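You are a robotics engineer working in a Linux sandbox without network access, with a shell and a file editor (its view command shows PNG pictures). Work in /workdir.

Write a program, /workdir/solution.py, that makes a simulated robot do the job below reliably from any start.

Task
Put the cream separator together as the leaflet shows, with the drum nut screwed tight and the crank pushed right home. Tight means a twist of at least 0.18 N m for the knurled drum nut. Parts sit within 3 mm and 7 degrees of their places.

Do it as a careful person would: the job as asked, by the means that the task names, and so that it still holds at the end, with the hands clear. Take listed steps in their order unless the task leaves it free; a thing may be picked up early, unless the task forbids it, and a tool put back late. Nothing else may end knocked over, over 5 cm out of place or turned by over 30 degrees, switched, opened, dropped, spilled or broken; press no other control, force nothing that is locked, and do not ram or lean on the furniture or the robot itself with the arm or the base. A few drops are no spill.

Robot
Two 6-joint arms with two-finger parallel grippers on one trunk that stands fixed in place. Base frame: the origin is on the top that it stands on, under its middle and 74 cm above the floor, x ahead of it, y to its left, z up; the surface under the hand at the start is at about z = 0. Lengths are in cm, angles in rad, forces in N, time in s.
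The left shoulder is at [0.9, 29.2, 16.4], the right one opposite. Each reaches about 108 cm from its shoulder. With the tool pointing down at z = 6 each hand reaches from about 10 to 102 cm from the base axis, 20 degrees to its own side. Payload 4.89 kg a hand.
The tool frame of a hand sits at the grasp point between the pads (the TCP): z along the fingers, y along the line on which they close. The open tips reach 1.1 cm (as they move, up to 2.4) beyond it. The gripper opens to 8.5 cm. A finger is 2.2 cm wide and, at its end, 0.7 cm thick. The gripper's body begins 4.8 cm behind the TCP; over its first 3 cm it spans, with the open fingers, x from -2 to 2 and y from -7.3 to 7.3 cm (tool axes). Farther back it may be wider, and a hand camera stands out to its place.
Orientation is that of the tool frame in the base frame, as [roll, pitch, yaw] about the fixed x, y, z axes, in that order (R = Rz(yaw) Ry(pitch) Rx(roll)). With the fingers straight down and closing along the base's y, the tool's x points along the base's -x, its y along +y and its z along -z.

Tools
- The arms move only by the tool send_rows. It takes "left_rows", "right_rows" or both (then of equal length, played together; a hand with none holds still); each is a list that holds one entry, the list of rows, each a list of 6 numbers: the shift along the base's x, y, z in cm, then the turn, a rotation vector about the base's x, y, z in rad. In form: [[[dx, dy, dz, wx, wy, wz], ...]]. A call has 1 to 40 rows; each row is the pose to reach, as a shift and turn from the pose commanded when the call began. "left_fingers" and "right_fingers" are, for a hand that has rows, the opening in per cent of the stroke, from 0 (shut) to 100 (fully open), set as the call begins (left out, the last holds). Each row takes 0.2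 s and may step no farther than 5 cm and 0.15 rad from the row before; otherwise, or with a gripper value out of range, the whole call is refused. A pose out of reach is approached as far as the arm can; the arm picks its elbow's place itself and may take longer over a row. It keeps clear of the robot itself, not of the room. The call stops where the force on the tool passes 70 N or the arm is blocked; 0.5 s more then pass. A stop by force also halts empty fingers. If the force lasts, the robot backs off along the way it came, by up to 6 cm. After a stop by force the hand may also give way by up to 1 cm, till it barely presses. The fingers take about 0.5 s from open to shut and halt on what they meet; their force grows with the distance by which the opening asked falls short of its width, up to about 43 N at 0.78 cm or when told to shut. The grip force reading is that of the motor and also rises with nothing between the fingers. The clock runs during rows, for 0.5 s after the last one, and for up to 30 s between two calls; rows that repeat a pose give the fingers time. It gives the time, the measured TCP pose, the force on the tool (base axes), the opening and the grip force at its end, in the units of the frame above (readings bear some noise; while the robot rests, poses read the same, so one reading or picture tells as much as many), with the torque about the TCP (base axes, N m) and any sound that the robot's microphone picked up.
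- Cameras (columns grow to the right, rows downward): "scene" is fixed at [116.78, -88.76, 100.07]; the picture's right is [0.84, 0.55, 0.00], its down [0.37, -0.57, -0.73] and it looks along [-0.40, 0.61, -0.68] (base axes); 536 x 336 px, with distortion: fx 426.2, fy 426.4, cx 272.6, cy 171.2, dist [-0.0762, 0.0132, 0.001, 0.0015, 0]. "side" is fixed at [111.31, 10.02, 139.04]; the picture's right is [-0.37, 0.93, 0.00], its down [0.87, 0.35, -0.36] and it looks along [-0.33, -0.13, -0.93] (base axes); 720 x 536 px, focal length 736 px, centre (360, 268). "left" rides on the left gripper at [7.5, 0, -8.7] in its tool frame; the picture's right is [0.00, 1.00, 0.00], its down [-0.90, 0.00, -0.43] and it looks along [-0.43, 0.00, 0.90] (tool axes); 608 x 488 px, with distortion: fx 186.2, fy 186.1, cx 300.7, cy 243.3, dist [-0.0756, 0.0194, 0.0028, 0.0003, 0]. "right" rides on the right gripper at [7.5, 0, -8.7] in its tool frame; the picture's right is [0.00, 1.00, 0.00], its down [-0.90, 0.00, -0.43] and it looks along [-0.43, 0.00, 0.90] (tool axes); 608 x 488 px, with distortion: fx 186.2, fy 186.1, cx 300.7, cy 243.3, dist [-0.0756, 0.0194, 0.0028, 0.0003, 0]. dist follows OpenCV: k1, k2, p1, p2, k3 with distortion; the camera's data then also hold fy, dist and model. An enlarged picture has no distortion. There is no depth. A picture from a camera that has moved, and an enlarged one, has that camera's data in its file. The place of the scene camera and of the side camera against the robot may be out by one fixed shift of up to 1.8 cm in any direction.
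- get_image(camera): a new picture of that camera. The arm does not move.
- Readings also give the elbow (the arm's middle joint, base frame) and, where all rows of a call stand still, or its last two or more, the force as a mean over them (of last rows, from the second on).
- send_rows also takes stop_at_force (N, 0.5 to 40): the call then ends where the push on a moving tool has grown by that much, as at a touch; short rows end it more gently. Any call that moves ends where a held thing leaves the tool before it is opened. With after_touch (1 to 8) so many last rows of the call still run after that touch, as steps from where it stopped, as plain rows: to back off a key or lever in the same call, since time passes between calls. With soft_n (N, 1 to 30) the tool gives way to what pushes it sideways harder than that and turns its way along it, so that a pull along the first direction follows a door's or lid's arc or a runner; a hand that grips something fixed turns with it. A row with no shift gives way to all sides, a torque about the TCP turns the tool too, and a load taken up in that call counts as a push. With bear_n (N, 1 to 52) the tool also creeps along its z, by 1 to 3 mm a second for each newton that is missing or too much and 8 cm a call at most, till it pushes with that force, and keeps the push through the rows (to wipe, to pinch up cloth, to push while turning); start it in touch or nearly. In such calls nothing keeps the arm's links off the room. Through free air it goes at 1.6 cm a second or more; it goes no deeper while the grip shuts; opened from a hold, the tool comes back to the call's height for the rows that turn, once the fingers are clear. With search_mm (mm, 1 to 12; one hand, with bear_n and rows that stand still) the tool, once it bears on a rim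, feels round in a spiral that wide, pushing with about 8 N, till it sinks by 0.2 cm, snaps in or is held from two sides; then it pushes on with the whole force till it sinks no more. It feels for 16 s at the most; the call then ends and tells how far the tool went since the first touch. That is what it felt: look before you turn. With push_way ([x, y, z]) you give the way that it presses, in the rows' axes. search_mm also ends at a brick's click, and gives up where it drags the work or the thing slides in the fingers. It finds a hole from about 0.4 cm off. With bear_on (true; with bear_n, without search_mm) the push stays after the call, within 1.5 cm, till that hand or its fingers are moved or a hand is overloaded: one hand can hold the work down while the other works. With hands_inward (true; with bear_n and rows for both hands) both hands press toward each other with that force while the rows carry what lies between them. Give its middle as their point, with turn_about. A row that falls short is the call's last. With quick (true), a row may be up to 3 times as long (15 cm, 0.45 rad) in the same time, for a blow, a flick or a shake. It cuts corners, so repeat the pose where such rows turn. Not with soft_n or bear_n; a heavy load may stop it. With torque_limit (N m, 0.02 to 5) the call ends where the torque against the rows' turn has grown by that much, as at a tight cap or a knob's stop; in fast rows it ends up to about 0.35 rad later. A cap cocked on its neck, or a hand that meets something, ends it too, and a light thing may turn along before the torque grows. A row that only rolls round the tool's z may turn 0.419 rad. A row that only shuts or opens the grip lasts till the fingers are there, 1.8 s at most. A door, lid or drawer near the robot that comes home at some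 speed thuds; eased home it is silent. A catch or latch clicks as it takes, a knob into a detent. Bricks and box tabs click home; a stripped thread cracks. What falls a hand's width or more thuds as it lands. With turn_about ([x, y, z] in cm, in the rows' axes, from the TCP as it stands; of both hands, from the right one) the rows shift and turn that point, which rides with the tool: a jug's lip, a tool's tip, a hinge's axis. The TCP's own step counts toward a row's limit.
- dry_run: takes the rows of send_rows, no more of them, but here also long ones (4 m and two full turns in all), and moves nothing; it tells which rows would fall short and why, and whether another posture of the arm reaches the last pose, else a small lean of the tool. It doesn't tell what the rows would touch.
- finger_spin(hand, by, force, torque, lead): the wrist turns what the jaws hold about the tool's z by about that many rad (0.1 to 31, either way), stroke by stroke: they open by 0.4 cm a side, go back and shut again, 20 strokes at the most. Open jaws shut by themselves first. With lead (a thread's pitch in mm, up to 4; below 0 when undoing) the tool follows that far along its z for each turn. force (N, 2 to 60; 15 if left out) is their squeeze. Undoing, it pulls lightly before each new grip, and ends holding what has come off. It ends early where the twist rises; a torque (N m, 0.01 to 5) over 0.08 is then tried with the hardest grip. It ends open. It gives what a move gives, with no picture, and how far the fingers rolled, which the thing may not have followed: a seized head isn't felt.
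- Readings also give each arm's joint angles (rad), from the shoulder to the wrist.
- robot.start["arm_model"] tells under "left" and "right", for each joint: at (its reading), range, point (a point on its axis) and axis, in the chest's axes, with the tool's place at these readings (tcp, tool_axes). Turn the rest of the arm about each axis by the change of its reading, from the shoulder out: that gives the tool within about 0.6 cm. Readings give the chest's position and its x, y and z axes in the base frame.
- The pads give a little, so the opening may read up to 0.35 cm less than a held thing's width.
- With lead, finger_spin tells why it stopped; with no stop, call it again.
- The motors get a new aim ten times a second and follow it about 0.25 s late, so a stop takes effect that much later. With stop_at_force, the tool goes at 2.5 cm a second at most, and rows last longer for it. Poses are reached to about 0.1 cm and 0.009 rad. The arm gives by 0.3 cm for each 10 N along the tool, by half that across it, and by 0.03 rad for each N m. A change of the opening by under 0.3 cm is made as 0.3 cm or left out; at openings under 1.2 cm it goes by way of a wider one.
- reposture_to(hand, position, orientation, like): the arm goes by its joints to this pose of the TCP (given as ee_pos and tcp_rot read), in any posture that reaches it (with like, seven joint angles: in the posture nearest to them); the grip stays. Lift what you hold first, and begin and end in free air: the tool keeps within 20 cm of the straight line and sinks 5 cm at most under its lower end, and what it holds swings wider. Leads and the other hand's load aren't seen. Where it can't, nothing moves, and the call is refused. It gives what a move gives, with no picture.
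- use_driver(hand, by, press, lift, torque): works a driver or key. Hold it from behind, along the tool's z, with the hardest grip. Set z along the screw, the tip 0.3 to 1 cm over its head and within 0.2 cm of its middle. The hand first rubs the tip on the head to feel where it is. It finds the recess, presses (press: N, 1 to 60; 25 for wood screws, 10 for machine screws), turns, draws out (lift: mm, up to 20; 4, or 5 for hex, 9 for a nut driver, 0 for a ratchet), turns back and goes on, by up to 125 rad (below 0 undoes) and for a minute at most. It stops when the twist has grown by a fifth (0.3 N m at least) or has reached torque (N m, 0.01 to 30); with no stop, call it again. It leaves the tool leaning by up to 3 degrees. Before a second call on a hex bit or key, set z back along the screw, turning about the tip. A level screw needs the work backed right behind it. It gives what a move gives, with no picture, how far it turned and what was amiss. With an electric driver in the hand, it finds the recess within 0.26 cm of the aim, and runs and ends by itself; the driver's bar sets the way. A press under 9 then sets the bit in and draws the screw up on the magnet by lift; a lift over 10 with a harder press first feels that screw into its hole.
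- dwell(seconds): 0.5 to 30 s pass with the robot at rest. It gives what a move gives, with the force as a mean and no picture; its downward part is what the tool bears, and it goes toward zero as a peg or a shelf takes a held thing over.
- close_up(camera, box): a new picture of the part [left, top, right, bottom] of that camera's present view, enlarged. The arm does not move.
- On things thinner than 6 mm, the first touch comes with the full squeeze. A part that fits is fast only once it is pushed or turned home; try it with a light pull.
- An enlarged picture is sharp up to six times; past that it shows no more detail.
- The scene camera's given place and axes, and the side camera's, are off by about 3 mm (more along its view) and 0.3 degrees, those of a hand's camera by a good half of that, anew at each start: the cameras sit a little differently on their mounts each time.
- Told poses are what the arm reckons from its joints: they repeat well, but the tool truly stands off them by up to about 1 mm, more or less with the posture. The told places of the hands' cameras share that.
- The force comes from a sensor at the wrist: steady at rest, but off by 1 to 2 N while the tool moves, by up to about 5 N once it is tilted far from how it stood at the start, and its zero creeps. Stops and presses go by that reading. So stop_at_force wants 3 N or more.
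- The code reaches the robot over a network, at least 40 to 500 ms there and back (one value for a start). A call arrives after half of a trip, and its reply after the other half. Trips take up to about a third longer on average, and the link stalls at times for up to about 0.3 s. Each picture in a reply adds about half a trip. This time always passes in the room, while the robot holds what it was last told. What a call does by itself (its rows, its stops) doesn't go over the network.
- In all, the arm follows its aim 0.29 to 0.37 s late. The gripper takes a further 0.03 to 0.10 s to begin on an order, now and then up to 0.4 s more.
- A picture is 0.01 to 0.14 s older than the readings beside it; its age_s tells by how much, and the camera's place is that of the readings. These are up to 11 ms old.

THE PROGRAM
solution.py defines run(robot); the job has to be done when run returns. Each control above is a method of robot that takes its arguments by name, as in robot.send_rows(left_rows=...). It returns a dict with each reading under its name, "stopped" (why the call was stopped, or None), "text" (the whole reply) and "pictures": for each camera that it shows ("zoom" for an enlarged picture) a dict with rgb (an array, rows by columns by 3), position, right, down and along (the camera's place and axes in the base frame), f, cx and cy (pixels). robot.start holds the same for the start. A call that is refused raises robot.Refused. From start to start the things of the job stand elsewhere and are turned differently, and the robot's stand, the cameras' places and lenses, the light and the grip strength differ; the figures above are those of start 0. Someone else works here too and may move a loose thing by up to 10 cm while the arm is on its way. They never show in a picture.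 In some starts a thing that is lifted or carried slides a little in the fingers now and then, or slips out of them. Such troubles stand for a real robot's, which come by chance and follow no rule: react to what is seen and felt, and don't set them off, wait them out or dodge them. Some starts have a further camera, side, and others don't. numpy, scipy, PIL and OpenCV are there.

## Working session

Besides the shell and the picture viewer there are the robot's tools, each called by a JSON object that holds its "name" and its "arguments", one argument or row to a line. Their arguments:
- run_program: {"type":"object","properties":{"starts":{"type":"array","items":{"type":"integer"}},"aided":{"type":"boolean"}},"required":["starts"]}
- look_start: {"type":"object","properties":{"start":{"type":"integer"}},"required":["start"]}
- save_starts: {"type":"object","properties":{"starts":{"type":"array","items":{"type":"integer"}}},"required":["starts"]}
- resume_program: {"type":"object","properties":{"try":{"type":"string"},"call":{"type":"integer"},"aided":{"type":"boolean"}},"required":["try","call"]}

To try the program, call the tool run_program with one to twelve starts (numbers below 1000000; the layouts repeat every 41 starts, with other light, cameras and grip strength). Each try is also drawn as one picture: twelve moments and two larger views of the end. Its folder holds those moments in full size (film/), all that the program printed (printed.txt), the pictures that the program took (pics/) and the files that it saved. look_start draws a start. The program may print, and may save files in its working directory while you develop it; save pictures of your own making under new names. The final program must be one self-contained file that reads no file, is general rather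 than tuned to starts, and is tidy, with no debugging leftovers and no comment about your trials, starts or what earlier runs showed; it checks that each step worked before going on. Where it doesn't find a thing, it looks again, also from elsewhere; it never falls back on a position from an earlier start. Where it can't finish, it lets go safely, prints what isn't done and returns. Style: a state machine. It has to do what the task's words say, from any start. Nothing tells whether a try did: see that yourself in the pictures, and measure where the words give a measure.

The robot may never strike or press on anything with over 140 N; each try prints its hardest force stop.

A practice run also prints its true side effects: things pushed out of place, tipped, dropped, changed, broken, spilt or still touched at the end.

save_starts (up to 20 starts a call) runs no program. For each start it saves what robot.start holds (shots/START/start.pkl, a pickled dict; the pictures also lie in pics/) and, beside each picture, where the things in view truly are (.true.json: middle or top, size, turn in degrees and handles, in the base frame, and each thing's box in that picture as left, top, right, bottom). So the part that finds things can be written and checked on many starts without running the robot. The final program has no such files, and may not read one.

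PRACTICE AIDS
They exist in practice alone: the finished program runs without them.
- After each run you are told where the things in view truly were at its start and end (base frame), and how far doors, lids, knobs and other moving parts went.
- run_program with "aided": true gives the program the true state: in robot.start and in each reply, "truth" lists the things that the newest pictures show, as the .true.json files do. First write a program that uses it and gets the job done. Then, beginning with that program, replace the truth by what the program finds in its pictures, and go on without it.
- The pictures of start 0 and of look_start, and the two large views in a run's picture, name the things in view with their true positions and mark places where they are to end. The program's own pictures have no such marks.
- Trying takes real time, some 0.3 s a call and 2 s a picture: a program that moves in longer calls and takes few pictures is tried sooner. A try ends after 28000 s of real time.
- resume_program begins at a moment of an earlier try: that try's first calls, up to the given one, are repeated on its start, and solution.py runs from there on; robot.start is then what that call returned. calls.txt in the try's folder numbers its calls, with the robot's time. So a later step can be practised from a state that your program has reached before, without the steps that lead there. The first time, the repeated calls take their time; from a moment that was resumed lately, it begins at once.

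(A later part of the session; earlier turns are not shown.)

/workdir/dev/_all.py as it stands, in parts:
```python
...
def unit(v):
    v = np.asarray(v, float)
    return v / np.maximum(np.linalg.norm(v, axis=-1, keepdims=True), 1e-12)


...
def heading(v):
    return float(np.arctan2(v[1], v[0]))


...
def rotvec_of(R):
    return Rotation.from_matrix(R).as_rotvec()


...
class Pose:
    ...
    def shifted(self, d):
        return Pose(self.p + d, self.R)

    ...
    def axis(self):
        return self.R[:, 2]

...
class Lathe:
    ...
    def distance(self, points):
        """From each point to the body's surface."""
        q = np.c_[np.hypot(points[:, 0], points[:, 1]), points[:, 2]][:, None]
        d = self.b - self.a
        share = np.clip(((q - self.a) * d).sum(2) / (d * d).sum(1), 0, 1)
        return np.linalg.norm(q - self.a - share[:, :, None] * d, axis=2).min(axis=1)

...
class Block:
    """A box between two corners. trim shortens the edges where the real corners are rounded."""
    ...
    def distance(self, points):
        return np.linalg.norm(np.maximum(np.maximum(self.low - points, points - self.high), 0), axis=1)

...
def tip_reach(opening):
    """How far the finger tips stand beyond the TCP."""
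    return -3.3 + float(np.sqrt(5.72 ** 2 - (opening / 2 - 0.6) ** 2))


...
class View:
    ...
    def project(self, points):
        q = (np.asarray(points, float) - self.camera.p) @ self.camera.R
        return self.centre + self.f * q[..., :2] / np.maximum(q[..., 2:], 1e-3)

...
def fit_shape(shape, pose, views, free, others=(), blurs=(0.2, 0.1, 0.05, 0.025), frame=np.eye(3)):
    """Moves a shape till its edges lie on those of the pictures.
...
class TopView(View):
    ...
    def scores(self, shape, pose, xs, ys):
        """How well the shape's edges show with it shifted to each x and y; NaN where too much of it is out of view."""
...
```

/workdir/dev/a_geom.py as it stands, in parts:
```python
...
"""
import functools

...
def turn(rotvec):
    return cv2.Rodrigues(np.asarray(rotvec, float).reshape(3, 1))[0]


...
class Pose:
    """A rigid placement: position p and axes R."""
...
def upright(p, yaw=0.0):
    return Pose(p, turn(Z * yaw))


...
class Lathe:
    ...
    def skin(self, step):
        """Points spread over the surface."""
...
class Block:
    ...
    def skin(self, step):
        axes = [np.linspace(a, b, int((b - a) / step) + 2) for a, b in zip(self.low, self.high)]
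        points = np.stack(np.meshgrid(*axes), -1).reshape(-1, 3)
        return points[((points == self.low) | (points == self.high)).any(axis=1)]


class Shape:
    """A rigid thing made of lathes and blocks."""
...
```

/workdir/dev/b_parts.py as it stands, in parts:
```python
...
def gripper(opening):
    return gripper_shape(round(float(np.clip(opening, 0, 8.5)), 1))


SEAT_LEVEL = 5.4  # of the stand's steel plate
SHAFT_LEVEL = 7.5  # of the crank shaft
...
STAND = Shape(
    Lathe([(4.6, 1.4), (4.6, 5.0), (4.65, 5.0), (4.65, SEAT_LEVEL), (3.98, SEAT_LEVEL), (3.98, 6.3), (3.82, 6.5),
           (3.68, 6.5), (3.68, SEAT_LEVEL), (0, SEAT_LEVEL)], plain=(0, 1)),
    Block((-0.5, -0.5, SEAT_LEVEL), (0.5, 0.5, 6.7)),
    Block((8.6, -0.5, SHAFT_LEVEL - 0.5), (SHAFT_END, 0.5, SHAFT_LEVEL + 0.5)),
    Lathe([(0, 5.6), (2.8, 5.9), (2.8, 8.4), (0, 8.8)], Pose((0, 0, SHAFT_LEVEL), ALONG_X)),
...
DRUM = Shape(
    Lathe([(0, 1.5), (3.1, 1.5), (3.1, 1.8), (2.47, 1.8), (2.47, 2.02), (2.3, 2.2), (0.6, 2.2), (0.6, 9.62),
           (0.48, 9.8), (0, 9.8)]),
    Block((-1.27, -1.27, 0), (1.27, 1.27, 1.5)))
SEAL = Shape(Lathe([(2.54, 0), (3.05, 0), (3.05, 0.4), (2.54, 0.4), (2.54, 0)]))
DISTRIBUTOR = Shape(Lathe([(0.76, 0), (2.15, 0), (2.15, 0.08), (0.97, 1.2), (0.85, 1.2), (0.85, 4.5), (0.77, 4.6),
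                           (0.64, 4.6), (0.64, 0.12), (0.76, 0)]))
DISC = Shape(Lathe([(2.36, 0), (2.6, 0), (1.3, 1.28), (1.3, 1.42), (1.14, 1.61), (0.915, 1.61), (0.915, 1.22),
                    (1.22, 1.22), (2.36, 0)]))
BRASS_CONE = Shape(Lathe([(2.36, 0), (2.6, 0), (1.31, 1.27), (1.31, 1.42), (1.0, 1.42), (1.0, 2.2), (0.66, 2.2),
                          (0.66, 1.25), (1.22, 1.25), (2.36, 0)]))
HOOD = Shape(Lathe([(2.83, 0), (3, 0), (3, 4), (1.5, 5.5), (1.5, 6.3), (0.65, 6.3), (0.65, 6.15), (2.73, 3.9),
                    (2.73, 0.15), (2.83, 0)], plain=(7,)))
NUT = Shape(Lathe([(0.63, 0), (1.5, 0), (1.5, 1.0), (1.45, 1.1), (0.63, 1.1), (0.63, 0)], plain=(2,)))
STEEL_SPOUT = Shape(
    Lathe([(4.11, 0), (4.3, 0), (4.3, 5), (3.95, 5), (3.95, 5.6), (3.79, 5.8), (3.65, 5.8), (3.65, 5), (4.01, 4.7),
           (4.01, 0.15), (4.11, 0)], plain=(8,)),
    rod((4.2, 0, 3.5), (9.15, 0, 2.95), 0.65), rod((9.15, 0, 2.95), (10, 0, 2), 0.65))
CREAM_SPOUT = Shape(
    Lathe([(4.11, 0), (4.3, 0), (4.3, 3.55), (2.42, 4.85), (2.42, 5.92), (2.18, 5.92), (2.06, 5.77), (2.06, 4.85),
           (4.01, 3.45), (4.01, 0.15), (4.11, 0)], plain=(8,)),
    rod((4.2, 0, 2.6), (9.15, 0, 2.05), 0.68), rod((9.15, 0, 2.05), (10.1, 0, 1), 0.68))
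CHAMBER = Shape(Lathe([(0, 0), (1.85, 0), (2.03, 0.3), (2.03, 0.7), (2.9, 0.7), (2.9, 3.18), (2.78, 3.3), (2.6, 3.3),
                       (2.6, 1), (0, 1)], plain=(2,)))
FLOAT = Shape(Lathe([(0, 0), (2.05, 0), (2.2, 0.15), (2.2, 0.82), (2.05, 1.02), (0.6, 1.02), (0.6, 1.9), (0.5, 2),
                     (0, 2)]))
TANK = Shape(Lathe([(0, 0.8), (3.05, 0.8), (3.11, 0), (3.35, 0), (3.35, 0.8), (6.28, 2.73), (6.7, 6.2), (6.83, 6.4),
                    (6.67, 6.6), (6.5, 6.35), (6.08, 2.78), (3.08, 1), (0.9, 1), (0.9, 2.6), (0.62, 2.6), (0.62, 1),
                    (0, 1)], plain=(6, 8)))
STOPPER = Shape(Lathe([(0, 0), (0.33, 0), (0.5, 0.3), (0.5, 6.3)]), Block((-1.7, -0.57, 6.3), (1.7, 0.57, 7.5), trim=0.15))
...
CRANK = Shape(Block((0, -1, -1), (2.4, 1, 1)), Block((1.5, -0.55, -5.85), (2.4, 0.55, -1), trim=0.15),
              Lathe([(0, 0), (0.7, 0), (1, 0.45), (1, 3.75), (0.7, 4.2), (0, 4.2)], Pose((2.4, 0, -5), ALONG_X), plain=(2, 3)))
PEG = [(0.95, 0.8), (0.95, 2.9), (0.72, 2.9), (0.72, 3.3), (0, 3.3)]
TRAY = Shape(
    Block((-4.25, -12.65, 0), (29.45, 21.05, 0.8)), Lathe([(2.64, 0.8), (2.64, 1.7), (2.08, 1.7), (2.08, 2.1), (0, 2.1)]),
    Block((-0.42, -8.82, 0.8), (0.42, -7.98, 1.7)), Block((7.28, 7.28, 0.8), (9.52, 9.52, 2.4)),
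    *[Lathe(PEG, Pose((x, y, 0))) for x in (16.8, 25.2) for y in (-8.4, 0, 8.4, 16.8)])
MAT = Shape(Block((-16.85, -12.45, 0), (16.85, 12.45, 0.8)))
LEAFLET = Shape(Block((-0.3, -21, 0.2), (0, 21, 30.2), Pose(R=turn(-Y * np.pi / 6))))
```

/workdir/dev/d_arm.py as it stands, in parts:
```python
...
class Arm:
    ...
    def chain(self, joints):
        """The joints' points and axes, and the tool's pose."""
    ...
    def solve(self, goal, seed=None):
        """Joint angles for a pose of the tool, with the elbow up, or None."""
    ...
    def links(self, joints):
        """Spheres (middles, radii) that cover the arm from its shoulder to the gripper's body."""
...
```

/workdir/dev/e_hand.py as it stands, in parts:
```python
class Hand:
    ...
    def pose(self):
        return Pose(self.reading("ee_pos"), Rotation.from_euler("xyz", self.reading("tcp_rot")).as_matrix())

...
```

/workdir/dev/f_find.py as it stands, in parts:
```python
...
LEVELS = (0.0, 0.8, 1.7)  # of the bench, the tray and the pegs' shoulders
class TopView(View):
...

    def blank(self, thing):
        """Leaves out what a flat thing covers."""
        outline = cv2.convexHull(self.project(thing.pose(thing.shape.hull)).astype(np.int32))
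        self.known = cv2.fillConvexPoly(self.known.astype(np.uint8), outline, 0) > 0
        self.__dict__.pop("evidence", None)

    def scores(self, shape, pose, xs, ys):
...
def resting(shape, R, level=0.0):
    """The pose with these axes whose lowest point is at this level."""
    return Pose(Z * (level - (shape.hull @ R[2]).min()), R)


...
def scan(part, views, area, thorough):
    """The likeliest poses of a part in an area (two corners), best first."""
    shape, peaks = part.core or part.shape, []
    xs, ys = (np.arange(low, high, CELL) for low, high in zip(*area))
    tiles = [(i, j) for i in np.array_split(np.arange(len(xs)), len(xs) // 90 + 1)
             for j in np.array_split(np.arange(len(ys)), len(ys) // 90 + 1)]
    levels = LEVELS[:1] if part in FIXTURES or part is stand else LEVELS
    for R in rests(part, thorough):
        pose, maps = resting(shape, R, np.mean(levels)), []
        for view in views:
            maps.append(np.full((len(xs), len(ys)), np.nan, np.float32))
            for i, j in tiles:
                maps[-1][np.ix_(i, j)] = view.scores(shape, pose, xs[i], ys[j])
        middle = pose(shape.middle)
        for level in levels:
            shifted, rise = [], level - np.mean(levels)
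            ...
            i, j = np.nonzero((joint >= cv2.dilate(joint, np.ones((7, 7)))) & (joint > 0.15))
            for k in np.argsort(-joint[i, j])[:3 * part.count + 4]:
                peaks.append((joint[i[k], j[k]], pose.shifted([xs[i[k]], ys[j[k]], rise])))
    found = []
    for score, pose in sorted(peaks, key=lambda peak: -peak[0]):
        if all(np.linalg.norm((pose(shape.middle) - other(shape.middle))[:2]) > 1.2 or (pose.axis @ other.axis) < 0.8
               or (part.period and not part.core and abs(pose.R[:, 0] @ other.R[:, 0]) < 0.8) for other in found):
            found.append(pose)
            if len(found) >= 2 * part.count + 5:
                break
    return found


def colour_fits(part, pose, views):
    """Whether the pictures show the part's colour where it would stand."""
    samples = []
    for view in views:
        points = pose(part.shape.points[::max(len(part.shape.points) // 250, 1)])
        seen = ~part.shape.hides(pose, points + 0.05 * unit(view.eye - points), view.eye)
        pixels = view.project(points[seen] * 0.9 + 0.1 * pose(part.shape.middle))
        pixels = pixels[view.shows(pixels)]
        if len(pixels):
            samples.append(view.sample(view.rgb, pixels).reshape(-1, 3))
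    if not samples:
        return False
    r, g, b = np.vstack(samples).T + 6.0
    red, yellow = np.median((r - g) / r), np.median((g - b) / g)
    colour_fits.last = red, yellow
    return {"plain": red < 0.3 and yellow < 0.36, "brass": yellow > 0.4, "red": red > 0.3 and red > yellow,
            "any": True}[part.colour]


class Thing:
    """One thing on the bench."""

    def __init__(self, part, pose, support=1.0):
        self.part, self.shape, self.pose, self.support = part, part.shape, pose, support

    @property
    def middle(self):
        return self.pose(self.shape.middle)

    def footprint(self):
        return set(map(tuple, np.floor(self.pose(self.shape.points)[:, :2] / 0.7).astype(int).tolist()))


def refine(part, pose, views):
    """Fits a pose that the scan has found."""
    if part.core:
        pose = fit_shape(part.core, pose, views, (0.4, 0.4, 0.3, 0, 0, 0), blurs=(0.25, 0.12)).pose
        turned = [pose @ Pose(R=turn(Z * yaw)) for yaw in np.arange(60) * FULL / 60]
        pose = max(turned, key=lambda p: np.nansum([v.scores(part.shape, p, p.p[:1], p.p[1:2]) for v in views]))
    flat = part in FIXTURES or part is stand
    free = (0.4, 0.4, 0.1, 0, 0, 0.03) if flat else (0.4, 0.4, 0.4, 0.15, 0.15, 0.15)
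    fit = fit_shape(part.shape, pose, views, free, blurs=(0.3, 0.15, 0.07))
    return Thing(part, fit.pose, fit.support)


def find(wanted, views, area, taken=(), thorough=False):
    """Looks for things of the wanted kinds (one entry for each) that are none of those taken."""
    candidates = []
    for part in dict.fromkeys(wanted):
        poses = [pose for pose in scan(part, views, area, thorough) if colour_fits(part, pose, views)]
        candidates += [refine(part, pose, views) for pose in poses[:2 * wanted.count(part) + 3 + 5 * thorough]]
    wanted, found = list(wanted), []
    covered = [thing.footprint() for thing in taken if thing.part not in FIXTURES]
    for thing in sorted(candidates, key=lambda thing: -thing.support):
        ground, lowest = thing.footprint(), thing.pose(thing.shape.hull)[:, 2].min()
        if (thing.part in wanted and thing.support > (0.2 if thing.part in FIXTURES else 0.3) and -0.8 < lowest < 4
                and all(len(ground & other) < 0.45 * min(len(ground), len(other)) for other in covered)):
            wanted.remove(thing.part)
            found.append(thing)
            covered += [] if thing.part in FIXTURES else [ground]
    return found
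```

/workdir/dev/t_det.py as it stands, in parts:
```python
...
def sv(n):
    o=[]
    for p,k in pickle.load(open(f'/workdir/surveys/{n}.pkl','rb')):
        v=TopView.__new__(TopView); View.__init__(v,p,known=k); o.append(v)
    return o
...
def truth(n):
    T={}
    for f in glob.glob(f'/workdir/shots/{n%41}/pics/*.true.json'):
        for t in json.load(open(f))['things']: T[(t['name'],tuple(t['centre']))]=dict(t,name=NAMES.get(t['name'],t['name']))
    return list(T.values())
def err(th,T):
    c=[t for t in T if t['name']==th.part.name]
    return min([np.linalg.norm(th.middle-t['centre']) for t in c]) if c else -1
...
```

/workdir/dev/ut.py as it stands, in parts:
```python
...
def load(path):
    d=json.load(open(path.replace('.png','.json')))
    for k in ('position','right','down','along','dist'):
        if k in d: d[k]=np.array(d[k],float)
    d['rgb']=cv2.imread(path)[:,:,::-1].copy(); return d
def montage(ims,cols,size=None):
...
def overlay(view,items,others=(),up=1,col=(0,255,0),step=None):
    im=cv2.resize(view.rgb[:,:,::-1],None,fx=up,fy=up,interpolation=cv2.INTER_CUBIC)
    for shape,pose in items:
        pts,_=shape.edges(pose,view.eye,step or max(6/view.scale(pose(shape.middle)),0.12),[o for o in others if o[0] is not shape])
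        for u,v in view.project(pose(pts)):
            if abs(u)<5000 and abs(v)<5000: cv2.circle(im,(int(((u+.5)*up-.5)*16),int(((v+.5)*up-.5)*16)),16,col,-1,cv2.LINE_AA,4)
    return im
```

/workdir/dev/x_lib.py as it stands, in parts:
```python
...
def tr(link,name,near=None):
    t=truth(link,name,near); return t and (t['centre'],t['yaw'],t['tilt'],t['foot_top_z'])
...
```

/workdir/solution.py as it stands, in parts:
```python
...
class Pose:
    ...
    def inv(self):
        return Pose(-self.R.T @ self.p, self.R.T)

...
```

```bash
cd /workdir/dev; cat > b_table.py <<'E'


class Grip:
    """A way to hold a part: the point between the pads, and the part's width there.

    The fingers close along the part's x, turned about its axis by one of spins, and lean about that line by one of
    leans. bites tell where on the pads the point may lie: how far from their middle line and from their ends.
    gap is the room left on each side when they are open, ask the opening that is asked to hold the part.
    """

    def __init__(self, point, width, bites, leans=(0,), spins=range(0, 180, 15), gap=0.7, ask=0.0, cost=0.0):
        self.point, self.width, self.bites = np.array(point, float), width, bites
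        self.leans, self.spins = np.radians(leans), np.radians(spins)
        self.open, self.ask, self.cost = min(width + 2 * gap, 8.5), ask, cost

    def holds(self):
        """Each pose of the tool in the part's frame, with what it costs."""
        for spin, lean, flip, (aside, deep) in itertools.product(self.spins, self.leans, (1, -1), self.bites):
            R = turn(Z * spin) @ turn(X * lean) @ np.c_[flip * Y, flip * X, -Z]
            tool = Pose(turn(Z * spin) @ self.point - R @ [aside, 0, tip_reach(self.width) - deep], R)
            yield self.cost + abs(lean) + 0.4 * abs(aside), tool


class Part:
    """A kind of thing: its shape and colour, how it is wont to rest, and its grips.

    tilts are its turns about its own x at rest; it is put down with the first. period is the turn about its axis
    that leaves it looking the same (0 for a turned part). A thing with a round core is found by that core first.
    """

    def __init__(self, name, shape, colour="plain", grips=(), count=1, tilts=(0,), period=0.0, cored=False):
        self.name, self.shape, self.colour, self.grips, self.count = name, shape, colour, grips, count
        self.tilts, self.period = np.radians(tilts), period
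        self.core = Shape(shape.pieces[0]) if cored else None


FULL = 2 * np.pi
SLANTS = (-65, -55, -45, -30, -15, 15, 30, 45, 55, 65)
CORNERS = [(0, 0.8), (0.55, 0.55), (-0.55, 0.55), (0.8, 0.3), (-0.8, 0.3)]

stand = Part("stand", STAND, "any", period=FULL, cored=True)
tray = Part("tray", TRAY, period=FULL)
mat = Part("mat", MAT, period=np.pi)
leaflet = Part("leaflet", LEAFLET, period=FULL)
FIXTURES = [tray, mat, leaflet]

drum = Part("drum bottom", DRUM, tilts=(0, 40, 107), grips=[
    Grip((0, 0, 8.3), 1.2, [(0, 1.5)]), Grip((0, 0, 5.5), 1.2, CORNERS[:3], SLANTS, cost=0.5)])
seal = Part("seal", SEAL, "red", grips=[
    Grip((2.85, 0, 0.06), 0.5, [(1.1, 0), (-1.1, 0)], (-45, 45), range(0, 360, 15), gap=0.175)])
SEAL_ACROSS = Grip((0, 0, 0.2), 6.0, [(0, 0.2)], gap=0.5, ask=5.9)
distributor = Part("distributor", DISTRIBUTOR, grips=[
    Grip((0, 0, 3.8), 1.7, [(0, 0.8)]), Grip((0, 0, 3.0), 1.7, CORNERS, SLANTS, cost=0.5)])
disc = Part("cone disc", DISC, count=7, grips=[
    Grip((0, 0, 1.35), 2.6, [(0, 0.4)], ask=2.2),
    Grip((0, 0, 0), 5.2, CORNERS, SLANTS + (-120, -105, 105, 120), ask=4.8, cost=2)])
brass_cone = Part("brass cone", BRASS_CONE, "brass", grips=[
    Grip((0, 0, 1.85), 2.0, [(0, 0.35)]),
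    Grip((0, 0, 0), 5.2, CORNERS, SLANTS + (-120, -105, 105, 120), ask=4.8, cost=2)])
hood = Part("hood", HOOD, grips=[
    Grip((0, 0, 5.9), 3.0, [(0, 0.35)]), Grip((0, 0, 3.0), 6.0, [(0, 0.8)], (0,) + SLANTS, cost=1)])
nut = Part("drum nut", NUT, "brass", grips=[Grip((0, 0, 0.6), 2.9, [(0, 0.35)])])
steel_spout = Part("steel spout", STEEL_SPOUT, period=FULL, cored=True, grips=[Grip((0, 0, 5.35), 7.9, [(0, 0.25)])])
cream_spout = Part("cream spout", CREAM_SPOUT, period=FULL, cored=True, grips=[Grip((0, 0, 5.45), 4.85, [(0, 0.5)])])
chamber = Part("float chamber", CHAMBER, grips=[Grip((0, 0, 2.4), 5.8, [(0, 0.8)], (0,) + SLANTS)])
milk_float = Part("float", FLOAT, grips=[
    Grip((0, 0, 1.55), 1.2, [(0, 0.38)], gap=0.3),
    Grip((0, 0, 0.5), 4.4, CORNERS, SLANTS + (-120, -105, 105, 120), cost=2)])
tank = Part("tank", TANK, grips=[Grip((0, 0, 2.0), 1.8, [(0, 0.7)], gap=0.5)])
stopper = Part("stopper", STOPPER, "dark", tilts=(90, 0), period=np.pi, grips=[
    Grip((0, 0, 6.9), 3.4, [(0, 0.5)] + CORNERS[1:], (0,) + SLANTS, (0,)),
    Grip((0, 0, 6.9), 1.14, [(0, 0.5)], spins=(90,), cost=0.3)])
crank = Part("crank", CRANK, "red", tilts=(90, -90), period=FULL, grips=[
    Grip((1.95, 0, z), 0.9, CORNERS[:3], (-70, -60, -50, -40, 40, 50, 60, 70), (0,), gap=0.35, cost=-0.3 * z)
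    for z in (-2.6, -3.2, -3.8)])
PARTS = [drum, seal, distributor, disc, brass_cone, hood, nut, steel_spout, cream_spout, chamber, milk_float, tank,
         stopper, crank]


class Step:
    """One step of the leaflet: where a part sits in the stand's frame, and how it gets there.

    It comes along way from a distance of travel, takes hold at a distance of mouth and is let go at a distance of
    drop. It is then pressed with press, and the wrist must be free to turn clockwise by sweep.
    """

    def __init__(self, part, place, travel, mouth, yaw=0.0, way=Z, drop=0.0, press=0.0, sweep=0.0):
        self.part, self.seat = part, upright(place, np.radians(yaw))
        self.travel, self.mouth, self.way, self.drop, self.press, self.sweep = travel, mouth, way, drop, press, sweep


SHAFT_TOP = 15.6  # of the seated drum bottom


def over_shaft(part, height, **how):
    return Step(part, Z * height, SHAFT_TOP + 0.7 - height, SHAFT_TOP - height, **how)


STEPS = [
    Step(drum, Z * 5.8, 1.8, 0.9, sweep=2.0),
    over_shaft(seal, 7.6, drop=0.4),
    over_shaft(distributor, 8.0),
    *[over_shaft(disc, 8.1 + 0.5 * k) for k in range(disc.count)],
    over_shaft(brass_cone, 11.6),
    over_shaft(hood, 8.0, press=10),
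    over_shaft(nut, 14.35, drop=0.9, sweep=4.0),
    Step(steel_spout, Z * SEAT_LEVEL, 11.0, 1.1, yaw=195, press=12),
    Step(cream_spout, Z * 10.4, 6.0, 0.8, yaw=280, press=12),
    Step(chamber, Z * 15.6, 1.6, 0.7, press=10),
    Step(milk_float, Z * 16.6, 3.0, 2.3),
    Step(tank, Z * 18.1, 1.8, 0.8, press=10),
    Step(stopper, Z * 19.1, 2.6, 1.6, press=5),
    Step(crank, (8.8, 0, SHAFT_LEVEL), 3.0, 2.1, way=X, drop=1.0)]
E
sed -i 's/^import functools$/import copy\nimport enum\nimport functools\nimport itertools/' a_geom.py
python3 - <<'E'
import re
p='/workdir/dev/f_find.py'; s=open(p).read()
s=s.replace('''    def blank(self, thing):
        """Leaves out what a flat thing covers."""
        outline = cv2.convexHull(self.project(thing.pose(thing.shape.hull)).astype(np.int32))
        self.known = cv2.fillConvexPoly(self.known.astype(np.uint8), outline, 0) > 0
        self.__dict__.pop("evidence", None)
''','''    def without(self, things):
        """This picture, less what these things cover; for the leaflet that takes in its easel."""
        rest, known = copy.copy(self), self.known.astype(np.uint8)
        for thing in things:
            solids = [thing.pose(piece.place(piece.skin(1.0))) for piece in thing.shape.pieces]
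            if thing.part is leaflet:
                solids = [np.vstack([solids[0] * [1, 1, top] + 1.5 * side * Y for top in (0, 1) for side in (-1, 1)])]
            for solid in solids:
                cv2.fillConvexPoly(known, cv2.convexHull(self.project(solid).astype(np.int32)), 0)
        rest.known = known > 0
        rest.__dict__.pop("evidence", None)
        return rest
''')
s=s.replace('''    samples = []
    for view in views:
        points = pose(part.shape.points[::max(len(part.shape.points) // 250, 1)])
''','''    samples, usual = [], np.median([np.median(view.rgb[::8, ::8].max(axis=2)[view.known[::8, ::8]]) for view in views])
    for view in views:
        points = pose(part.shape.points[::max(len(part.shape.points) // 250, 1)])
''')
s=s.replace('''    colour_fits.last = red, yellow
    return {"plain": red < 0.3 and yellow < 0.36, "brass": yellow > 0.4, "red": red > 0.3 and red > yellow,
            "any": True}[part.colour]
''','''    plain, shade = red < 0.3 and yellow < 0.36, np.quantile(r, 0.3) / usual
    colour_fits.last = red, yellow, shade
    return {"plain": plain, "dark": plain and shade < 0.7, "brass": yellow > 0.4, "red": red > 0.3 and red > yellow,
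            "any": True}[part.colour]
''')
s=s.replace('''    def footprint(self):
        return set(map(tuple, np.floor(self.pose(self.shape.points)[:, :2] / 0.7).astype(int).tolist()))
''','''    @property
    def points(self):
        return self.pose(self.shape.points)

    @property
    def bottom(self):
        return float(self.pose(self.shape.hull)[:, 2].min())

    @property
    def top(self):
        return float(self.pose(self.shape.hull)[:, 2].max())

    def footprint(self):
        return set(map(tuple, np.floor(self.points[:, :2] / 0.7).astype(int).tolist()))
''')
i=s.index('def find(wanted')
s=s[:i]+'''def candidates(wanted, views, area, thorough=False):
    """What in an area may be one of the wanted things (one entry for each)."""
    found = []
    for part in dict.fromkeys(wanted):
        poses = [pose for pose in scan(part, views, area, thorough) if colour_fits(part, pose, views)]
        found += [refine(part, pose, views) for pose in poses[:2 * wanted.count(part) + 3 + 5 * thorough]]
    return found


def best_of(things, wanted, taken, support):
    """The best-supported of these things that are wanted and leave room for each other and for those taken."""
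    wanted, chosen = list(wanted), []
    covered = [thing.footprint() for thing in taken if thing.part not in FIXTURES]
    for thing in sorted(things, key=lambda thing: -thing.support):
        ground = thing.footprint()
        if (thing.part in wanted and thing.support > support and -0.8 < thing.bottom < 4
                and all(len(ground & other) < 0.45 * min(len(ground), len(other)) for other in covered)):
            wanted.remove(thing.part)
            chosen.append(thing)
            covered += [] if thing.part in FIXTURES else [ground]
    return chosen


def find(wanted, sights, taken=(), rounds=((False, 0.5), (False, 0.33), (True, 0.33))):
    """Looks for the wanted things in sights (pairs of views and an area), each round in what is still unexplained."""
    wanted, found = list(wanted), []
    for thorough, support in rounds:
        known = [thing for thing in [*taken, *found] if thing.part not in (tray, mat)]
        seen = [thing for views, area in sights if wanted
                for thing in candidates(wanted, [view.without(known) for view in views], area, thorough)]
        for thing in best_of(seen, wanted, known, support):
            wanted.remove(thing.part)
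            found.append(thing)
    return found
'''
open(p,'w').write(s)
E
cat > t_det2.py <<'E'
from t_det import *
from multiprocessing import Pool
def job(n):
    A,C,B,D=sv(n); T=truth(n); t0=time.time(); out=[]
    FR=((False,.25),(True,.2))
    th=find([leaflet],[([B,D],((20,-15),(48,25)))],(),FR)
    th+=find([tray],[([A,B],((25,-50),(55,-10)))],th,FR)+find([mat],[([C,D],((35,15),(70,55)))],th,FR)
    th+=find([stand],[([B,D],((30,-20),(75,35)))],th)
    want=[p for p in PARTS for _ in range(p.count)]
    th+=find(want,[([A,B],((16,-60),(82,3))),([C,D],((16,-3),(82,58)))],th)
    for t in th:
        if t.part in want: want.remove(t.part)
        colour_fits(t.part,t.pose,[A,B] if t.pose.p[1]<0 else [C,D]); t.col=colour_fits.last
    bad=['%s err %.1f s %.2f'%(t.part.name,err(t,T),t.support) for t in th if err(t,T)>.7]
    print(n,'%.0fs'%(time.time()-t0),'missing',[p.name for p in want],'bad',bad,flush=True)
    im=[overlay(v,[(t.shape,t.pose) for t in th],step=.3) for v in (A,C,B,D)]
    cv2.imwrite(f'/workdir/surveys/{n}.jpg',montage(im,2))
    pickle.dump([(t.part.name,t.pose.p,t.pose.R,t.support) for t in th],open(f'/workdir/surveys/{n}_found.pkl','wb'))
    return [(t.part.name,t.support,*t.col,np.degrees(t.pose.tilt),*t.pose.p) for t in th]
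if __name__=='__main__':
    ns=[int(a) for a in sys.argv[1:]] or sorted(int(os.path.basename(f)[:-4]) for f in glob.glob('/workdir/surveys/*.pkl') if 'found' not in f)
    R=sum(Pool(2).map(job,ns,1),[])
    np.set_printoptions(suppress=True,linewidth=200)
    for p in FIXTURES+[stand]+PARTS:
        a=np.array([r[1:] for r in R if r[0]==p.name]); print('%-14s'%p.name,len(a),np.round(a.min(0),2),np.round(a.max(0),2))
E
python3 t_det2.py
```

```text
0 44s missing [] bad []
3 45s missing [] bad []
7 52s missing [] bad []
12 55s missing [] bad []
20 49s missing [] bad []
13 70s missing [] bad ['stopper err 69.6 s 0.51']
21 50s missing [] bad ['stand err 0.7 s 0.47', 'cone disc err 0.9 s 0.64', 'cone disc err 0.8 s 0.63', 'stopper err 1.0 s 0.50']
25 42s missing [] bad []
28 32s missing [] bad []
31 34s missing [] bad ['stand err 1.1 s 0.43']
34 31s missing [] bad []
38 32s missing [] bad []
tray           12 [  0.44  -0.07  -0.09   0.55   0.    34.25 -39.03  -0.09] [  0.55   0.09   0.09   0.76   0.    44.65 -20.48   0.48]
mat            12 [ 0.43 -0.09 -0.1   0.53  0.   46.89 25.14 -0.04] [ 0.55  0.02  0.05  0.66  0.   60.66 44.85  0.41]
leaflet        12 [  0.55   0.03   0.01   0.85   0.    26.2  -10.75  -0.05] [ 0.8   0.13  0.12  1.45  0.   37.83 15.69  0.13]
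stand          12 [ 0.35  0.47  0.02  0.65  0.   42.67 -5.83 -0.98] [ 0.52  0.59  0.16  0.93  0.   60.6  14.99 -0.01]
drum bottom    12 [  0.43   0.03   0.     0.7    0.11  22.45 -48.26  -0.14] [  0.82   0.24   0.22   1.34 107.48  44.44 -22.39   3.52]
seal           12 [  0.7    0.47   0.23   0.61   0.46  34.23 -39.03   1.61] [  0.81   0.54   0.35   0.91   2.15  44.66 -20.43   2.12]
distributor    12 [  0.52  -0.    -0.03   0.54   0.03  27.01 -32.32  -0.02] [  0.69   0.17   0.14   0.75   1.09  47.34 -13.74   1.21]
cone disc      84 [  0.5    0.    -0.01   0.53   0.06  48.05 -52.37  -0.18] [ 0.78  0.15  0.15  1.02 23.88 75.16 31.19  2.09]
brass cone     12 [ 0.56  0.24  0.58  0.58  0.1  52.21 -8.82 -0.26] [ 0.73  0.36  0.66  0.92  1.23 70.45 22.56  1.82]
hood           12 [  0.62   0.    -0.02   0.68   0.1   33.36 -22.22   0.03] [ 0.81  0.12  0.1   0.93 11.35 44.7   4.13  1.04]
drum nut       12 [  0.61   0.05   0.43   0.77   0.47  40.56 -44.81   0.66] [  0.82   0.35   0.63   1.43  17.87  54.33 -28.81   1.39]
steel spout    12 [ 0.39 -0.06 -0.07  0.34  0.36 58.79 30.89  0.59] [ 0.58  0.09  0.1   0.58  0.82 72.36 50.34  1.2 ]
cream spout    12 [ 0.5   0.03  0.1   0.99  0.04 49.09 19.69  0.79] [ 0.71  0.14  0.23  1.36  0.4  61.07 39.34  1.23]
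float chamber  12 [ 0.55  0.03 -0.02  0.65  0.45 25.7  14.09  0.11] [ 0.7   0.12  0.12  0.93 18.63 47.37 34.97  1.07]
float          12 [  0.5    0.02   0.02   1.17   0.07  42.61 -36.57   0.71] [  0.59   0.16   0.15   1.7    1.86  53.49 -19.25   1.3 ]
tank           12 [ 0.5  -0.02 -0.03  0.55  0.95 32.17 29.36  0.39] [ 0.61  0.08  0.1   0.7   2.19 47.25 48.8   0.85]
stopper        12 [  0.41   0.    -0.05   0.27   1.6   37.76 -39.57   0.11] [ 0.54  0.13  0.11  0.59 91.6  60.52 51.88  1.86]
crank          12 [  0.5    0.35   0.02   0.43  89.4   45.26 -25.65   1.52] [ 0.67  0.49  0.17  0.61 90.84 55.69 -7.01  2.31]
```

```bash
cd /workdir/dev; cat > t_v.py <<'E'
from t_det import *
ims=[]
for n in (13,21):
    A,C,B,D=sv(n)
    for name,p,R,s in pickle.load(open(f'/workdir/surveys/{n}_found.pkl','rb')):
        if name=='stopper':
            P=Pose(p,R); print(n,np.round(p,1),s)
            for v in ((A,B) if p[1]<0 else (C,D)):
                im=overlay(v,[(STOPPER,P)],step=.3); u,w=v.project(P(STOPPER.middle)).astype(int)
                im=np.pad(im,((300,300),(300,300),(0,0))); c=im[w+180:w+420,u+180:u+420]
                ims.append(c if c.shape==(240,240,3) else np.zeros((240,240,3),np.uint8))
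cv2.imwrite('/workdir/pics/m.png',montage(ims,4))
E
python3 t_v.py
```

```text
13 [60.5 51.9  0.1] 0.5113916215454567
21 [ 53.  -30.7   1.9] 0.5031690448712482
```

View /workdir/pics/m.png

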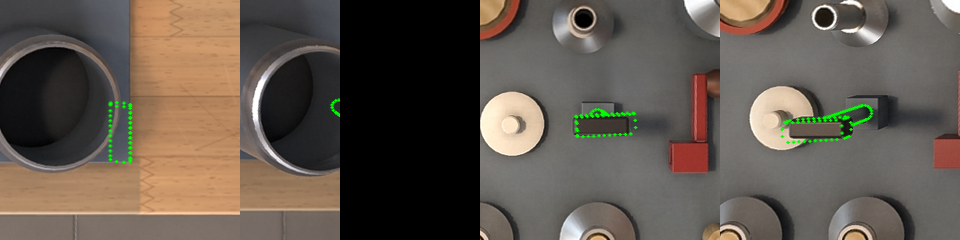

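```bash
cd /workdir/dev; python3 - <<'E'
p='/workdir/dev/f_find.py'; s=open(p).read()
s=s.replace('''    levels = LEVELS[:1] if part in FIXTURES or part is stand else LEVELS
''','''    levels = LEVELS[:1 if part in FIXTURES or part is stand else 3 if part in (seal, disc, brass_cone) or thorough else 2]
''')
s=s.replace('''    free = (0.4, 0.4, 0.1, 0, 0, 0.03) if flat else''','''    pose = Pose(pose.p * [1, 1, not flat], pose.R)
    free = (0.4, 0.4, 0.03, 0, 0, 0.03) if flat else''')
s=s.replace('''        pose = fit_shape(part.core, pose, views, (0.4, 0.4, 0.3, 0, 0, 0), blurs=(0.25, 0.12)).pose
''','''        pose = fit_shape(part.core, pose, views, (0.4, 0.4, 0.1, 0, 0, 0), blurs=(0.25, 0.12)).pose
''')
s=s.replace('''def candidates(wanted, views, area, thorough=False):
    """What in an area may be one of the wanted things (one entry for each)."""
    found = []
    for part in dict.fromkeys(wanted):
        poses = [pose for pose in scan(part, views, area, thorough) if colour_fits(part, pose, views)]
''','''def can_rest(part, pose, taken):
    """The stopper stands nowhere but in its holder."""
    return part is not stopper or abs(pose.axis[2]) < 0.8 or any(
        np.linalg.norm((thing.pose(HOLDER) - pose.p)[:2]) < 1.5 for thing in taken if thing.part is tray)


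def candidates(wanted, views, area, taken, thorough):
    """What in an area may be one of the wanted things (one entry for each)."""
    found = []
    for part in dict.fromkeys(wanted):
        poses = [pose for pose in scan(part, views, area, thorough)
                 if can_rest(part, pose, taken) and colour_fits(part, pose, views)]
''')
s=s.replace("for view in views], area, thorough)]","for view in views], area, taken, thorough)]")
s=s.replace("            if len(found) >= 2 * part.count + 5:","            if len(found) >= 2 * part.count + 12:")
open(p,'w').write(s)
p='/workdir/dev/b_parts.py'; s=open(p).read()
s=s.replace('''TRAY = Shape(''','''HOLDER = np.array([8.4, 8.4, 0.8])  # the foot of the stopper's holder
TRAY = Shape(''')
s=s.replace("Block((7.28, 7.28, 0.8), (9.52, 9.52, 2.4))","Block(HOLDER - [1.12, 1.12, 0], HOLDER + [1.12, 1.12, 1.6])")
open(p,'w').write(s)
E
python3 t_det2.py 13 21 28 31 | cut -c1-150
cat > g_plan.py <<'E'


# ---------------------------------------------------------------- planning

STEEPEST = np.radians(72)  # the tool's greatest lean from the vertical


class Space:
    """The room that the things and the other arm leave to a hand."""

    def __init__(self, hand, other, things):
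        self.hand, self.arm = hand, hand.arm
        self.slabs = [(thing.pose, thing.shape.pieces[0]) for thing in things if thing.part in (tray, mat)]
        clouds = [thing.points[thing.shape.points[:, 2] > 1] if thing.part in (tray, mat) else thing.points
                  for thing in things if thing.part is not leaflet]
        solid = np.vstack([*clouds, -100 * Z])
        paper = np.vstack([*[thing.points[::3] for thing in things if thing.part is leaflet], -100 * Z])
        self.points = np.vstack([solid, paper])
        self.tree, self.solid, self.paper = cKDTree(self.points), cKDTree(solid), cKDTree(paper)
        self.other, self.other_radii = other.arm.links(other.joints)
        hand_points = other.pose(gripper(other.opening).points[::40])
        self.other = np.vstack([self.other, hand_points])
        self.other_radii = np.r_[self.other_radii, np.ones(len(hand_points))]

    def floor(self, points, margin=0.3):
        """The height of the bench, the tray or the mat under each point."""
        height = np.zeros(len(points))
        for pose, slab in self.slabs:
            local = pose.inv()(points)[:, :2]
            inside = ((local > slab.low[:2] - margin) & (local < slab.high[:2] + margin)).all(axis=1)
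            height[inside] = slab.high[2]
        return height

    def headroom(self, points):
        """How far the lowest of these points is over what lies under it."""
        low = points[points[:, 2] < points[:, 2].min() + 1]
        return float((low[:, 2] - self.floor(low)).min())

    def gripper_room(self, tool, opening):
        """The least distance from the gripper to a thing, up to 1."""
        shape = gripper(opening)
        near = tool.inv()(self.points[self.tree.query_ball_point(tool(shape.middle), shape.radius + 1)])
        near = near[((near > shape.hull.min(axis=0) - 1) & (near < shape.hull.max(axis=0) + 1)).all(axis=1)]
        return float(shape.distance(Pose(), near).min(initial=1.0))

    def room(self, points):
        """The least distance from these points to a thing, the bench or the other arm, up to 3."""
        things = self.tree.query(points, distance_upper_bound=3)[0].min()
        arm = (np.linalg.norm(points[::12, None] - self.other, axis=2) - self.other_radii).min() - 3
        return min(things, self.headroom(points), arm, 3.0)

    def arm_room(self, joints):
        """The least room round the arm's links. They may come nearer to the leaflet, which they can't always shun."""
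        middles, radii = self.arm.links(joints)
        other = (np.linalg.norm(middles[:, None] - self.other, axis=2) - self.other_radii).min(axis=1) - 3
        room = np.min([self.solid.query(middles)[0], self.paper.query(middles)[0] + 1.5, other, middles[:, 2] - 0.8], axis=0)
        return float((room - radii)[10:].min())

    def posture(self, tool, lift, sweep=0.0):
        """The joints for a pose that the arm can take and leave by lift, and what the posture costs; or None."""
        joints = self.arm.solve(tool)
        if joints is None or self.arm.solve(tool.shifted(lift), joints) is None:
            return None
        if sweep and joints[5] + sweep > self.arm.high[5] - 0.1:
            return None
        room, spare = self.arm_room(joints), np.minimum(joints - self.arm.low, self.arm.high - joints).min()
        stretch = crowding(joints[2] - 0.35, 0.5) + crowding(abs(np.sin(joints[4])) - 0.3, 0.3)
        return (joints, crowding(room, 4) + crowding(spare, 0.5) + stretch) if room > 0.5 else None


def crowding(room, wanted):
    """What it costs to have less room than wanted."""
    return 3 * max(1 - room / wanted, 0) ** 2


def lean_of(tool):
    return np.pi - tool.tilt


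class Plan:
    """A pose for the tool, with the joints for it, the grip used and what it all costs."""

    def __init__(self, cost, tool, joints, grip):
        self.cost, self.tool, self.joints, self.grip = cost, tool, joints, grip


def plan_release(space, grip, hold, poses, leave, joints, sweep=0.0, good=0.0):
    """The best of these poses in which to let a held thing go, with room to leave along the vector leave."""
    tools = [pose @ hold.inv() for pose in poses]
    start, best = space.arm.chain(joints)[2], None
    tools.sort(key=lambda tool: np.linalg.norm(rotvec_of(tool.R @ start.R.T)))
    for tool in tools:
        if lean_of(tool) > STEEPEST or space.headroom(tool(gripper(grip.open).hull)) < 0.05:
            continue
        posture = space.posture(tool, leave + 3 * Z, sweep)
        if posture is None:
            continue
        cost = posture[1] + 0.08 * np.abs(posture[0] - joints).sum() + 0.3 * lean_of(tool)
        if best and cost >= best.cost:
            continue
        room = min(space.gripper_room(tool.shifted(leave * share + 0.3 * unit(leave)), grip.open) for share in (0, 0.3, 0.6, 1))
        cost += crowding(room, 0.5)
        if room > 0.08 and (best is None or cost < best.cost):
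            best = Plan(cost, tool, posture[0], grip)
            if cost < good:
                break
    return best


def seats(step, machine, pose):
    """The poses in which a part, now at pose, may be let go in its place."""
    seat = machine @ step.seat.shifted(step.way * step.drop)
    period = np.pi / 8 if step.part.period == 0 else step.part.period
    return [seat @ Pose(R=turn(Z * yaw)) for yaw in np.arange(0, FULL - 0.01, period)]


def plan_seating(space, grip, hold, step, machine, joints, good=0.0):
    leave = machine.R @ step.way * (step.travel - step.drop)
    return plan_release(space, grip, hold, seats(step, machine, hold), leave, joints, step.sweep, good)


def free_spots(space, thing, bench):
    """Bare places on the bench (the outline of what is known of it) with room for this thing, nearest first."""
    low, high = bench.min(axis=0), bench.max(axis=0)
    spots = np.stack(np.meshgrid(np.arange(low[0], high[0], 2), np.arange(low[1], high[1], 2), [0]), -1).reshape(-1, 3)
    planes, reach = ConvexHull(bench).equations, min(thing.shape.radius, 4)
    spots = spots[((spots[:, :2] @ planes[:, :2].T + planes[:, 2]) < 1).all(axis=1) & (space.floor(spots, reach + 1) == 0)]
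    room = cKDTree(space.points[:, :2]).query(spots[:, :2])[0] - reach
    cost = 0.05 * np.linalg.norm(spots - thing.middle, axis=1) + 3 * np.maximum(1 - room / 7, 0) ** 2
    return [spots[i] for i in np.argsort(cost) if room[i] > 2][:12:4]


def plan_set_down(space, grip, hold, part, spots, joints, good=0.0):
    """Where to put a held thing down so that it comes to rest the right way up, or as near to that as can be."""
    R = turn(X * part.tilts[0])
    tool = R @ hold.R.T
    excess = max(np.arccos(np.clip(-tool[2, 2], -1, 1)) - np.radians(58), 0)
    R = turn(unit(np.cross(tool[:, 2], -Z)) * excess) @ R
    for spot in spots:
        poses = [resting(part.shape, turn(Z * yaw) @ R, 0.15) for yaw in np.arange(12) * FULL / 12]
        poses = [pose.shifted(spot - pose(part.shape.middle) * [1, 1, 0]) for pose in poses]
        plan = plan_release(space, grip, hold, poses, 4 * Z, joints, good=good)
        if plan:
            plan.cost += 3 * excess
            return plan
    return None


def plan_grasp(space, thing, grips, onward):
    """The best way to take a thing. onward gives the cost of what follows from a grip, a hold and joints, or None."""
    pose, options = thing.pose, []
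    if thing.part.period == 0 and pose.tilt > 0.05:
        pose = pose @ Pose(R=turn(Z * heading(np.cross(pose.R.T @ Z, Z))))
    for grip in grips:
        for cost, local in grip.holds():
            tool = pose @ local
            if lean_of(tool) < STEEPEST - 0.2 and abs(tool.R[2, 1]) < 0.45:
                options.append((cost + lean_of(tool) ** 2 + 2 * abs(tool.R[2, 1]), tool, grip))
    best, points = None, thing.points
    for cost, tool, grip in sorted(options, key=lambda option: option[0]):
        if best and cost + 0.25 >= best.cost:
            break
        if min(space.headroom(tool(gripper(w).hull)) for w in (grip.open, grip.width)) < 0.04:
            continue
        room = space.gripper_room(tool, grip.open)
        if room < 0.12 or min(gripper(grip.open).distance(tool.shifted(Z * dz), points).min() for dz in (0, 1, 2.5)) < 0.03:
            continue
        cost += crowding(min(room, *(space.gripper_room(tool.shifted(Z * dz), grip.open) for dz in (1.5, 3.5))), 1.0)
        posture = None if best and cost >= best.cost else space.posture(tool, 8 * Z)
        if posture is None:
            continue
        cost += posture[1] + 0.05 * abs(posture[0][5] - space.hand.joints[5])
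        more = None if best and cost >= best.cost else onward(grip, tool.inv() @ pose, posture[0])
        if more is not None and (best is None or cost + more < best.cost):
            best = Plan(cost + more, tool, posture[0], grip)
    return best


def plan_route(space, goal, opening, joints=None):
    """Legs that take the hand, and what it holds, up, across and down to goal by the lowest clear way; or None."""
    hand, arm = space.hand, space.arm
    joints = arm.solve(goal, joints)
    body = gripper(max(opening, hand.opening)).points[::7]
    if hand.held:
        body = np.vstack([body, hand.hold(hand.held.shape.points[::3])])

    def corners(pose, seed):
        for rise in (0, 2, 4.5, 8, 12, 17, 23, 30) if seed is not None else ():
            corner = pose.shifted(Z * rise)
            seed = arm.solve(corner, seed)
            if seed is None or (rise and space.arm_room(seed) < 0):
                return
            if space.room(corner(body)) > 0.5:
                yield rise, corner, seed

    def across(first, last):
        (_, a, from_joints), (_, b, to_joints) = first, last
        count = int(max(np.linalg.norm(b.p - a.p) / 2, np.abs(to_joints - from_joints).max() / 0.15)) + 2
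        between = np.linspace(from_joints, to_joints, count + 1)[1:-1]
        poses = [arm.chain(joints)[2] for joints in between]
        for i in sorted(range(len(poses)), key=lambda i: (i % 4, abs(i - count / 2))):
            from_ends = min(np.linalg.norm(poses[i].p - end.p) + 8 * np.linalg.norm(rotvec_of(poses[i].R @ end.R.T))
                            for end in (a, b))
            if space.room(poses[i](body)) < min(0.4 + 0.3 * from_ends, 2) or space.arm_room(between[i]) < 0.3:
                return None
        return [*poses, b]

    pairs = itertools.product(corners(hand.pose, hand.joints), corners(goal, joints))
    for first, last in sorted(pairs, key=lambda pair: pair[0][0] + pair[1][0]):
        path = across(first, last)
        if path:
            return [first[1]] * (first[0] > 0) + [path] + [goal] * (last[0] > 0)
    return None
E
```

```text
21 33s missing [] bad ['cone disc err 0.9 s 0.64', 'cone disc err 0.8 s 0.63']
13 48s missing [] bad ['stopper err 24.4 s 0.38']
28 32s missing [] bad []
31 32s missing [] bad []
tray           4 [  0.38   0.02  -0.04   0.55   0.    34.26 -39.06   0.1 ] [  0.51   0.05   0.09   0.76   0.    44.66 -20.43   0.19]
mat            4 [ 0.41 -0.02 -0.05  0.55  0.   50.66 25.09 -0.01] [ 0.45  0.02  0.06  0.62  0.   60.4  44.92  0.03]
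leaflet        4 [ 0.62  0.08  0.03  0.85  0.   26.67 -5.53 -0.01] [ 0.77  0.11  0.11  1.25  0.   37.23 15.69  0.  ]
stand          4 [ 0.39  0.47  0.07  0.66  0.   42.67 -5.77 -0.07] [ 0.52  0.58  0.16  0.87  0.   60.24 14.91  0.05]
drum bottom    4 [  0.49   0.13   0.05   0.7    0.26  22.45 -48.22   0.23] [  0.63   0.24   0.22   1.16 107.36  39.65 -22.39   3.57]
seal           4 [  0.71   0.47   0.26   0.63   0.48  34.23 -39.03   1.81] [  0.78   0.54   0.35   0.91   1.45  44.66 -20.43   2.12]
distributor    4 [  0.58   0.07   0.     0.55   0.1   34.22 -31.64   0.82] [  0.61   0.09   0.11   0.75   0.7   47.34 -13.74   1.16]
cone disc      28 [  0.57   0.07   0.01   0.65   0.13  50.36 -52.37   0.03] [ 0.73  0.14  0.15  0.94 15.38 75.16 31.19  2.09]
brass cone     4 [ 0.67  0.29  0.61  0.58  0.14 56.02 -2.92  0.08] [ 0.73  0.36  0.66  0.86  0.65 66.94  7.19  1.82]
hood           4 [  0.64   0.06   0.     0.72   0.27  33.36 -22.22   0.81] [ 0.77  0.11  0.1   0.88 11.35 44.7  -2.98  0.99]
drum nut       4 [  0.64   0.19   0.49   0.84   0.81  41.71 -44.81   0.91] [  0.73   0.32   0.59   1.43   3.69  52.89 -28.81   1.35]
steel spout    4 [ 0.48 -0.02 -0.02  0.36  0.4  58.91 30.89  0.78] [ 0.56  0.05  0.08  0.38  0.69 70.36 50.36  1.2 ]
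cream spout    4 [ 0.56  0.1   0.15  0.99  0.04 49.25 19.69  0.89] [ 0.71  0.14  0.23  1.3   0.37 61.07 39.34  1.23]
float chamber  4 [ 0.6   0.08  0.05  0.65  0.46 33.23 14.09  0.3 ] [ 0.69  0.12  0.12  0.84 15.47 46.93 34.97  1.07]
float          4 [  0.46   0.1    0.06   1.16   0.12  42.56 -36.58   0.69] [  0.55   0.13   0.15   1.59   3.84  53.49 -19.25   1.26]
tank           4 [ 0.52  0.05  0.    0.55  0.95 32.17 29.36  0.55] [ 0.61  0.08  0.1   0.62  2.32 46.78 48.82  0.77]
stopper        4 [  0.38   0.05   0.02   0.27   0.89  21.6  -30.59   1.01] [  0.5    0.12   0.11   1.04 136.66  53.07  -7.58   5.75]
crank          4 [  0.57   0.4    0.06   0.44  89.47  45.26 -25.65   1.86] [ 0.66  0.48  0.17  0.61 90.46 55.7  -7.01  2.08]
```

```bash
cd /workdir/dev; cat > t_v.py <<'E'
from t_det import *
ims=[]
for n in (13,0,3):
    A,C,B,D=sv(n); T=truth(n); t=[t for t in T if t['name']=='stopper'][0]; print(t); c=np.array(t['centre'])
    F=pickle.load(open(f'/workdir/surveys/{n}_found.pkl','rb')); tr=[Pose(p,R) for nm,p,R,s in F if nm=='tray'][0]; print('holder',tr(HOLDER))
    ps=scan(stopper,[A,B],((16,-60),(82,3)),False)
    for k,p in enumerate(ps):
        if np.linalg.norm((p(STOPPER.middle)-c)[:2])<2:
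            th=refine(stopper,p,[A,B]); print(n,k,np.round(p.p,1),np.round([v.scores(STOPPER,p,p.p[:1],p.p[1:2])[0,0] for v in (A,B)],2),'%.2f'%th.support,np.round(th.middle,1),'tilt %.0f err %.1f'%(np.degrees(th.pose.tilt),err(th,T)),colour_fits(stopper,p,[A,B]),np.round(colour_fits.last,2))
    P=upright(c*[1,1,0]+[0,0,t['foot_top_z'][0]],np.radians(t['yaw']))
    for v in (A,B):
        u,w=v.project(c).astype(int)
        ims.append(np.hstack([cv2.resize(im[w-60:w+60,u-60:u+60],None,fx=2,fy=2) for im in (v.rgb[:,:,::-1],overlay(v,[(STOPPER,P)],step=.4))]))
cv2.imwrite('/workdir/pics/m.png',montage(ims,2))
E
python3 t_v.py
```

```text
{'name': 'stopper', 'centre': [42.8, -16.8, 4.6], 'size': [3.4, 1.2, 7.5], 'yaw': 90.0, 'tilt': 0, 'foot_top_z': [0.8, 8.3], 'box': [103, 126, 147, 140]}
holder [ 42.66848764 -16.94451843   0.982287  ]
{'name': 'stopper', 'centre': [47.8, -21.8, 4.6], 'size': [3.4, 1.2, 7.5], 'yaw': 90.0, 'tilt': 0, 'foot_top_z': [0.8, 8.3], 'box': [121, 155, 158, 165]}
holder [ 47.96556551 -21.71423963   0.88887608]
0 12 [ 48.2 -21.6   0. ] [0.34 0.45] 0.51 [ 48.1 -21.8   4.2] tilt 2 err 0.5 True [0.05 0.02 0.42]
{'name': 'stopper', 'centre': [44.1, -21.6, 4.6], 'size': [3.4, 1.2, 7.5], 'yaw': 91.0, 'tilt': 0, 'foot_top_z': [0.8, 8.3], 'box': [116, 130, 155, 143]}
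holder [ 44.0473488  -21.08540499   0.93866923]
3 6 [ 44.  -21.1   0. ] [0.48 0.5 ] 0.46 [ 44.1 -21.1   3.8] tilt 2 err 0.9 True [0.08 0.03 0.42]
```

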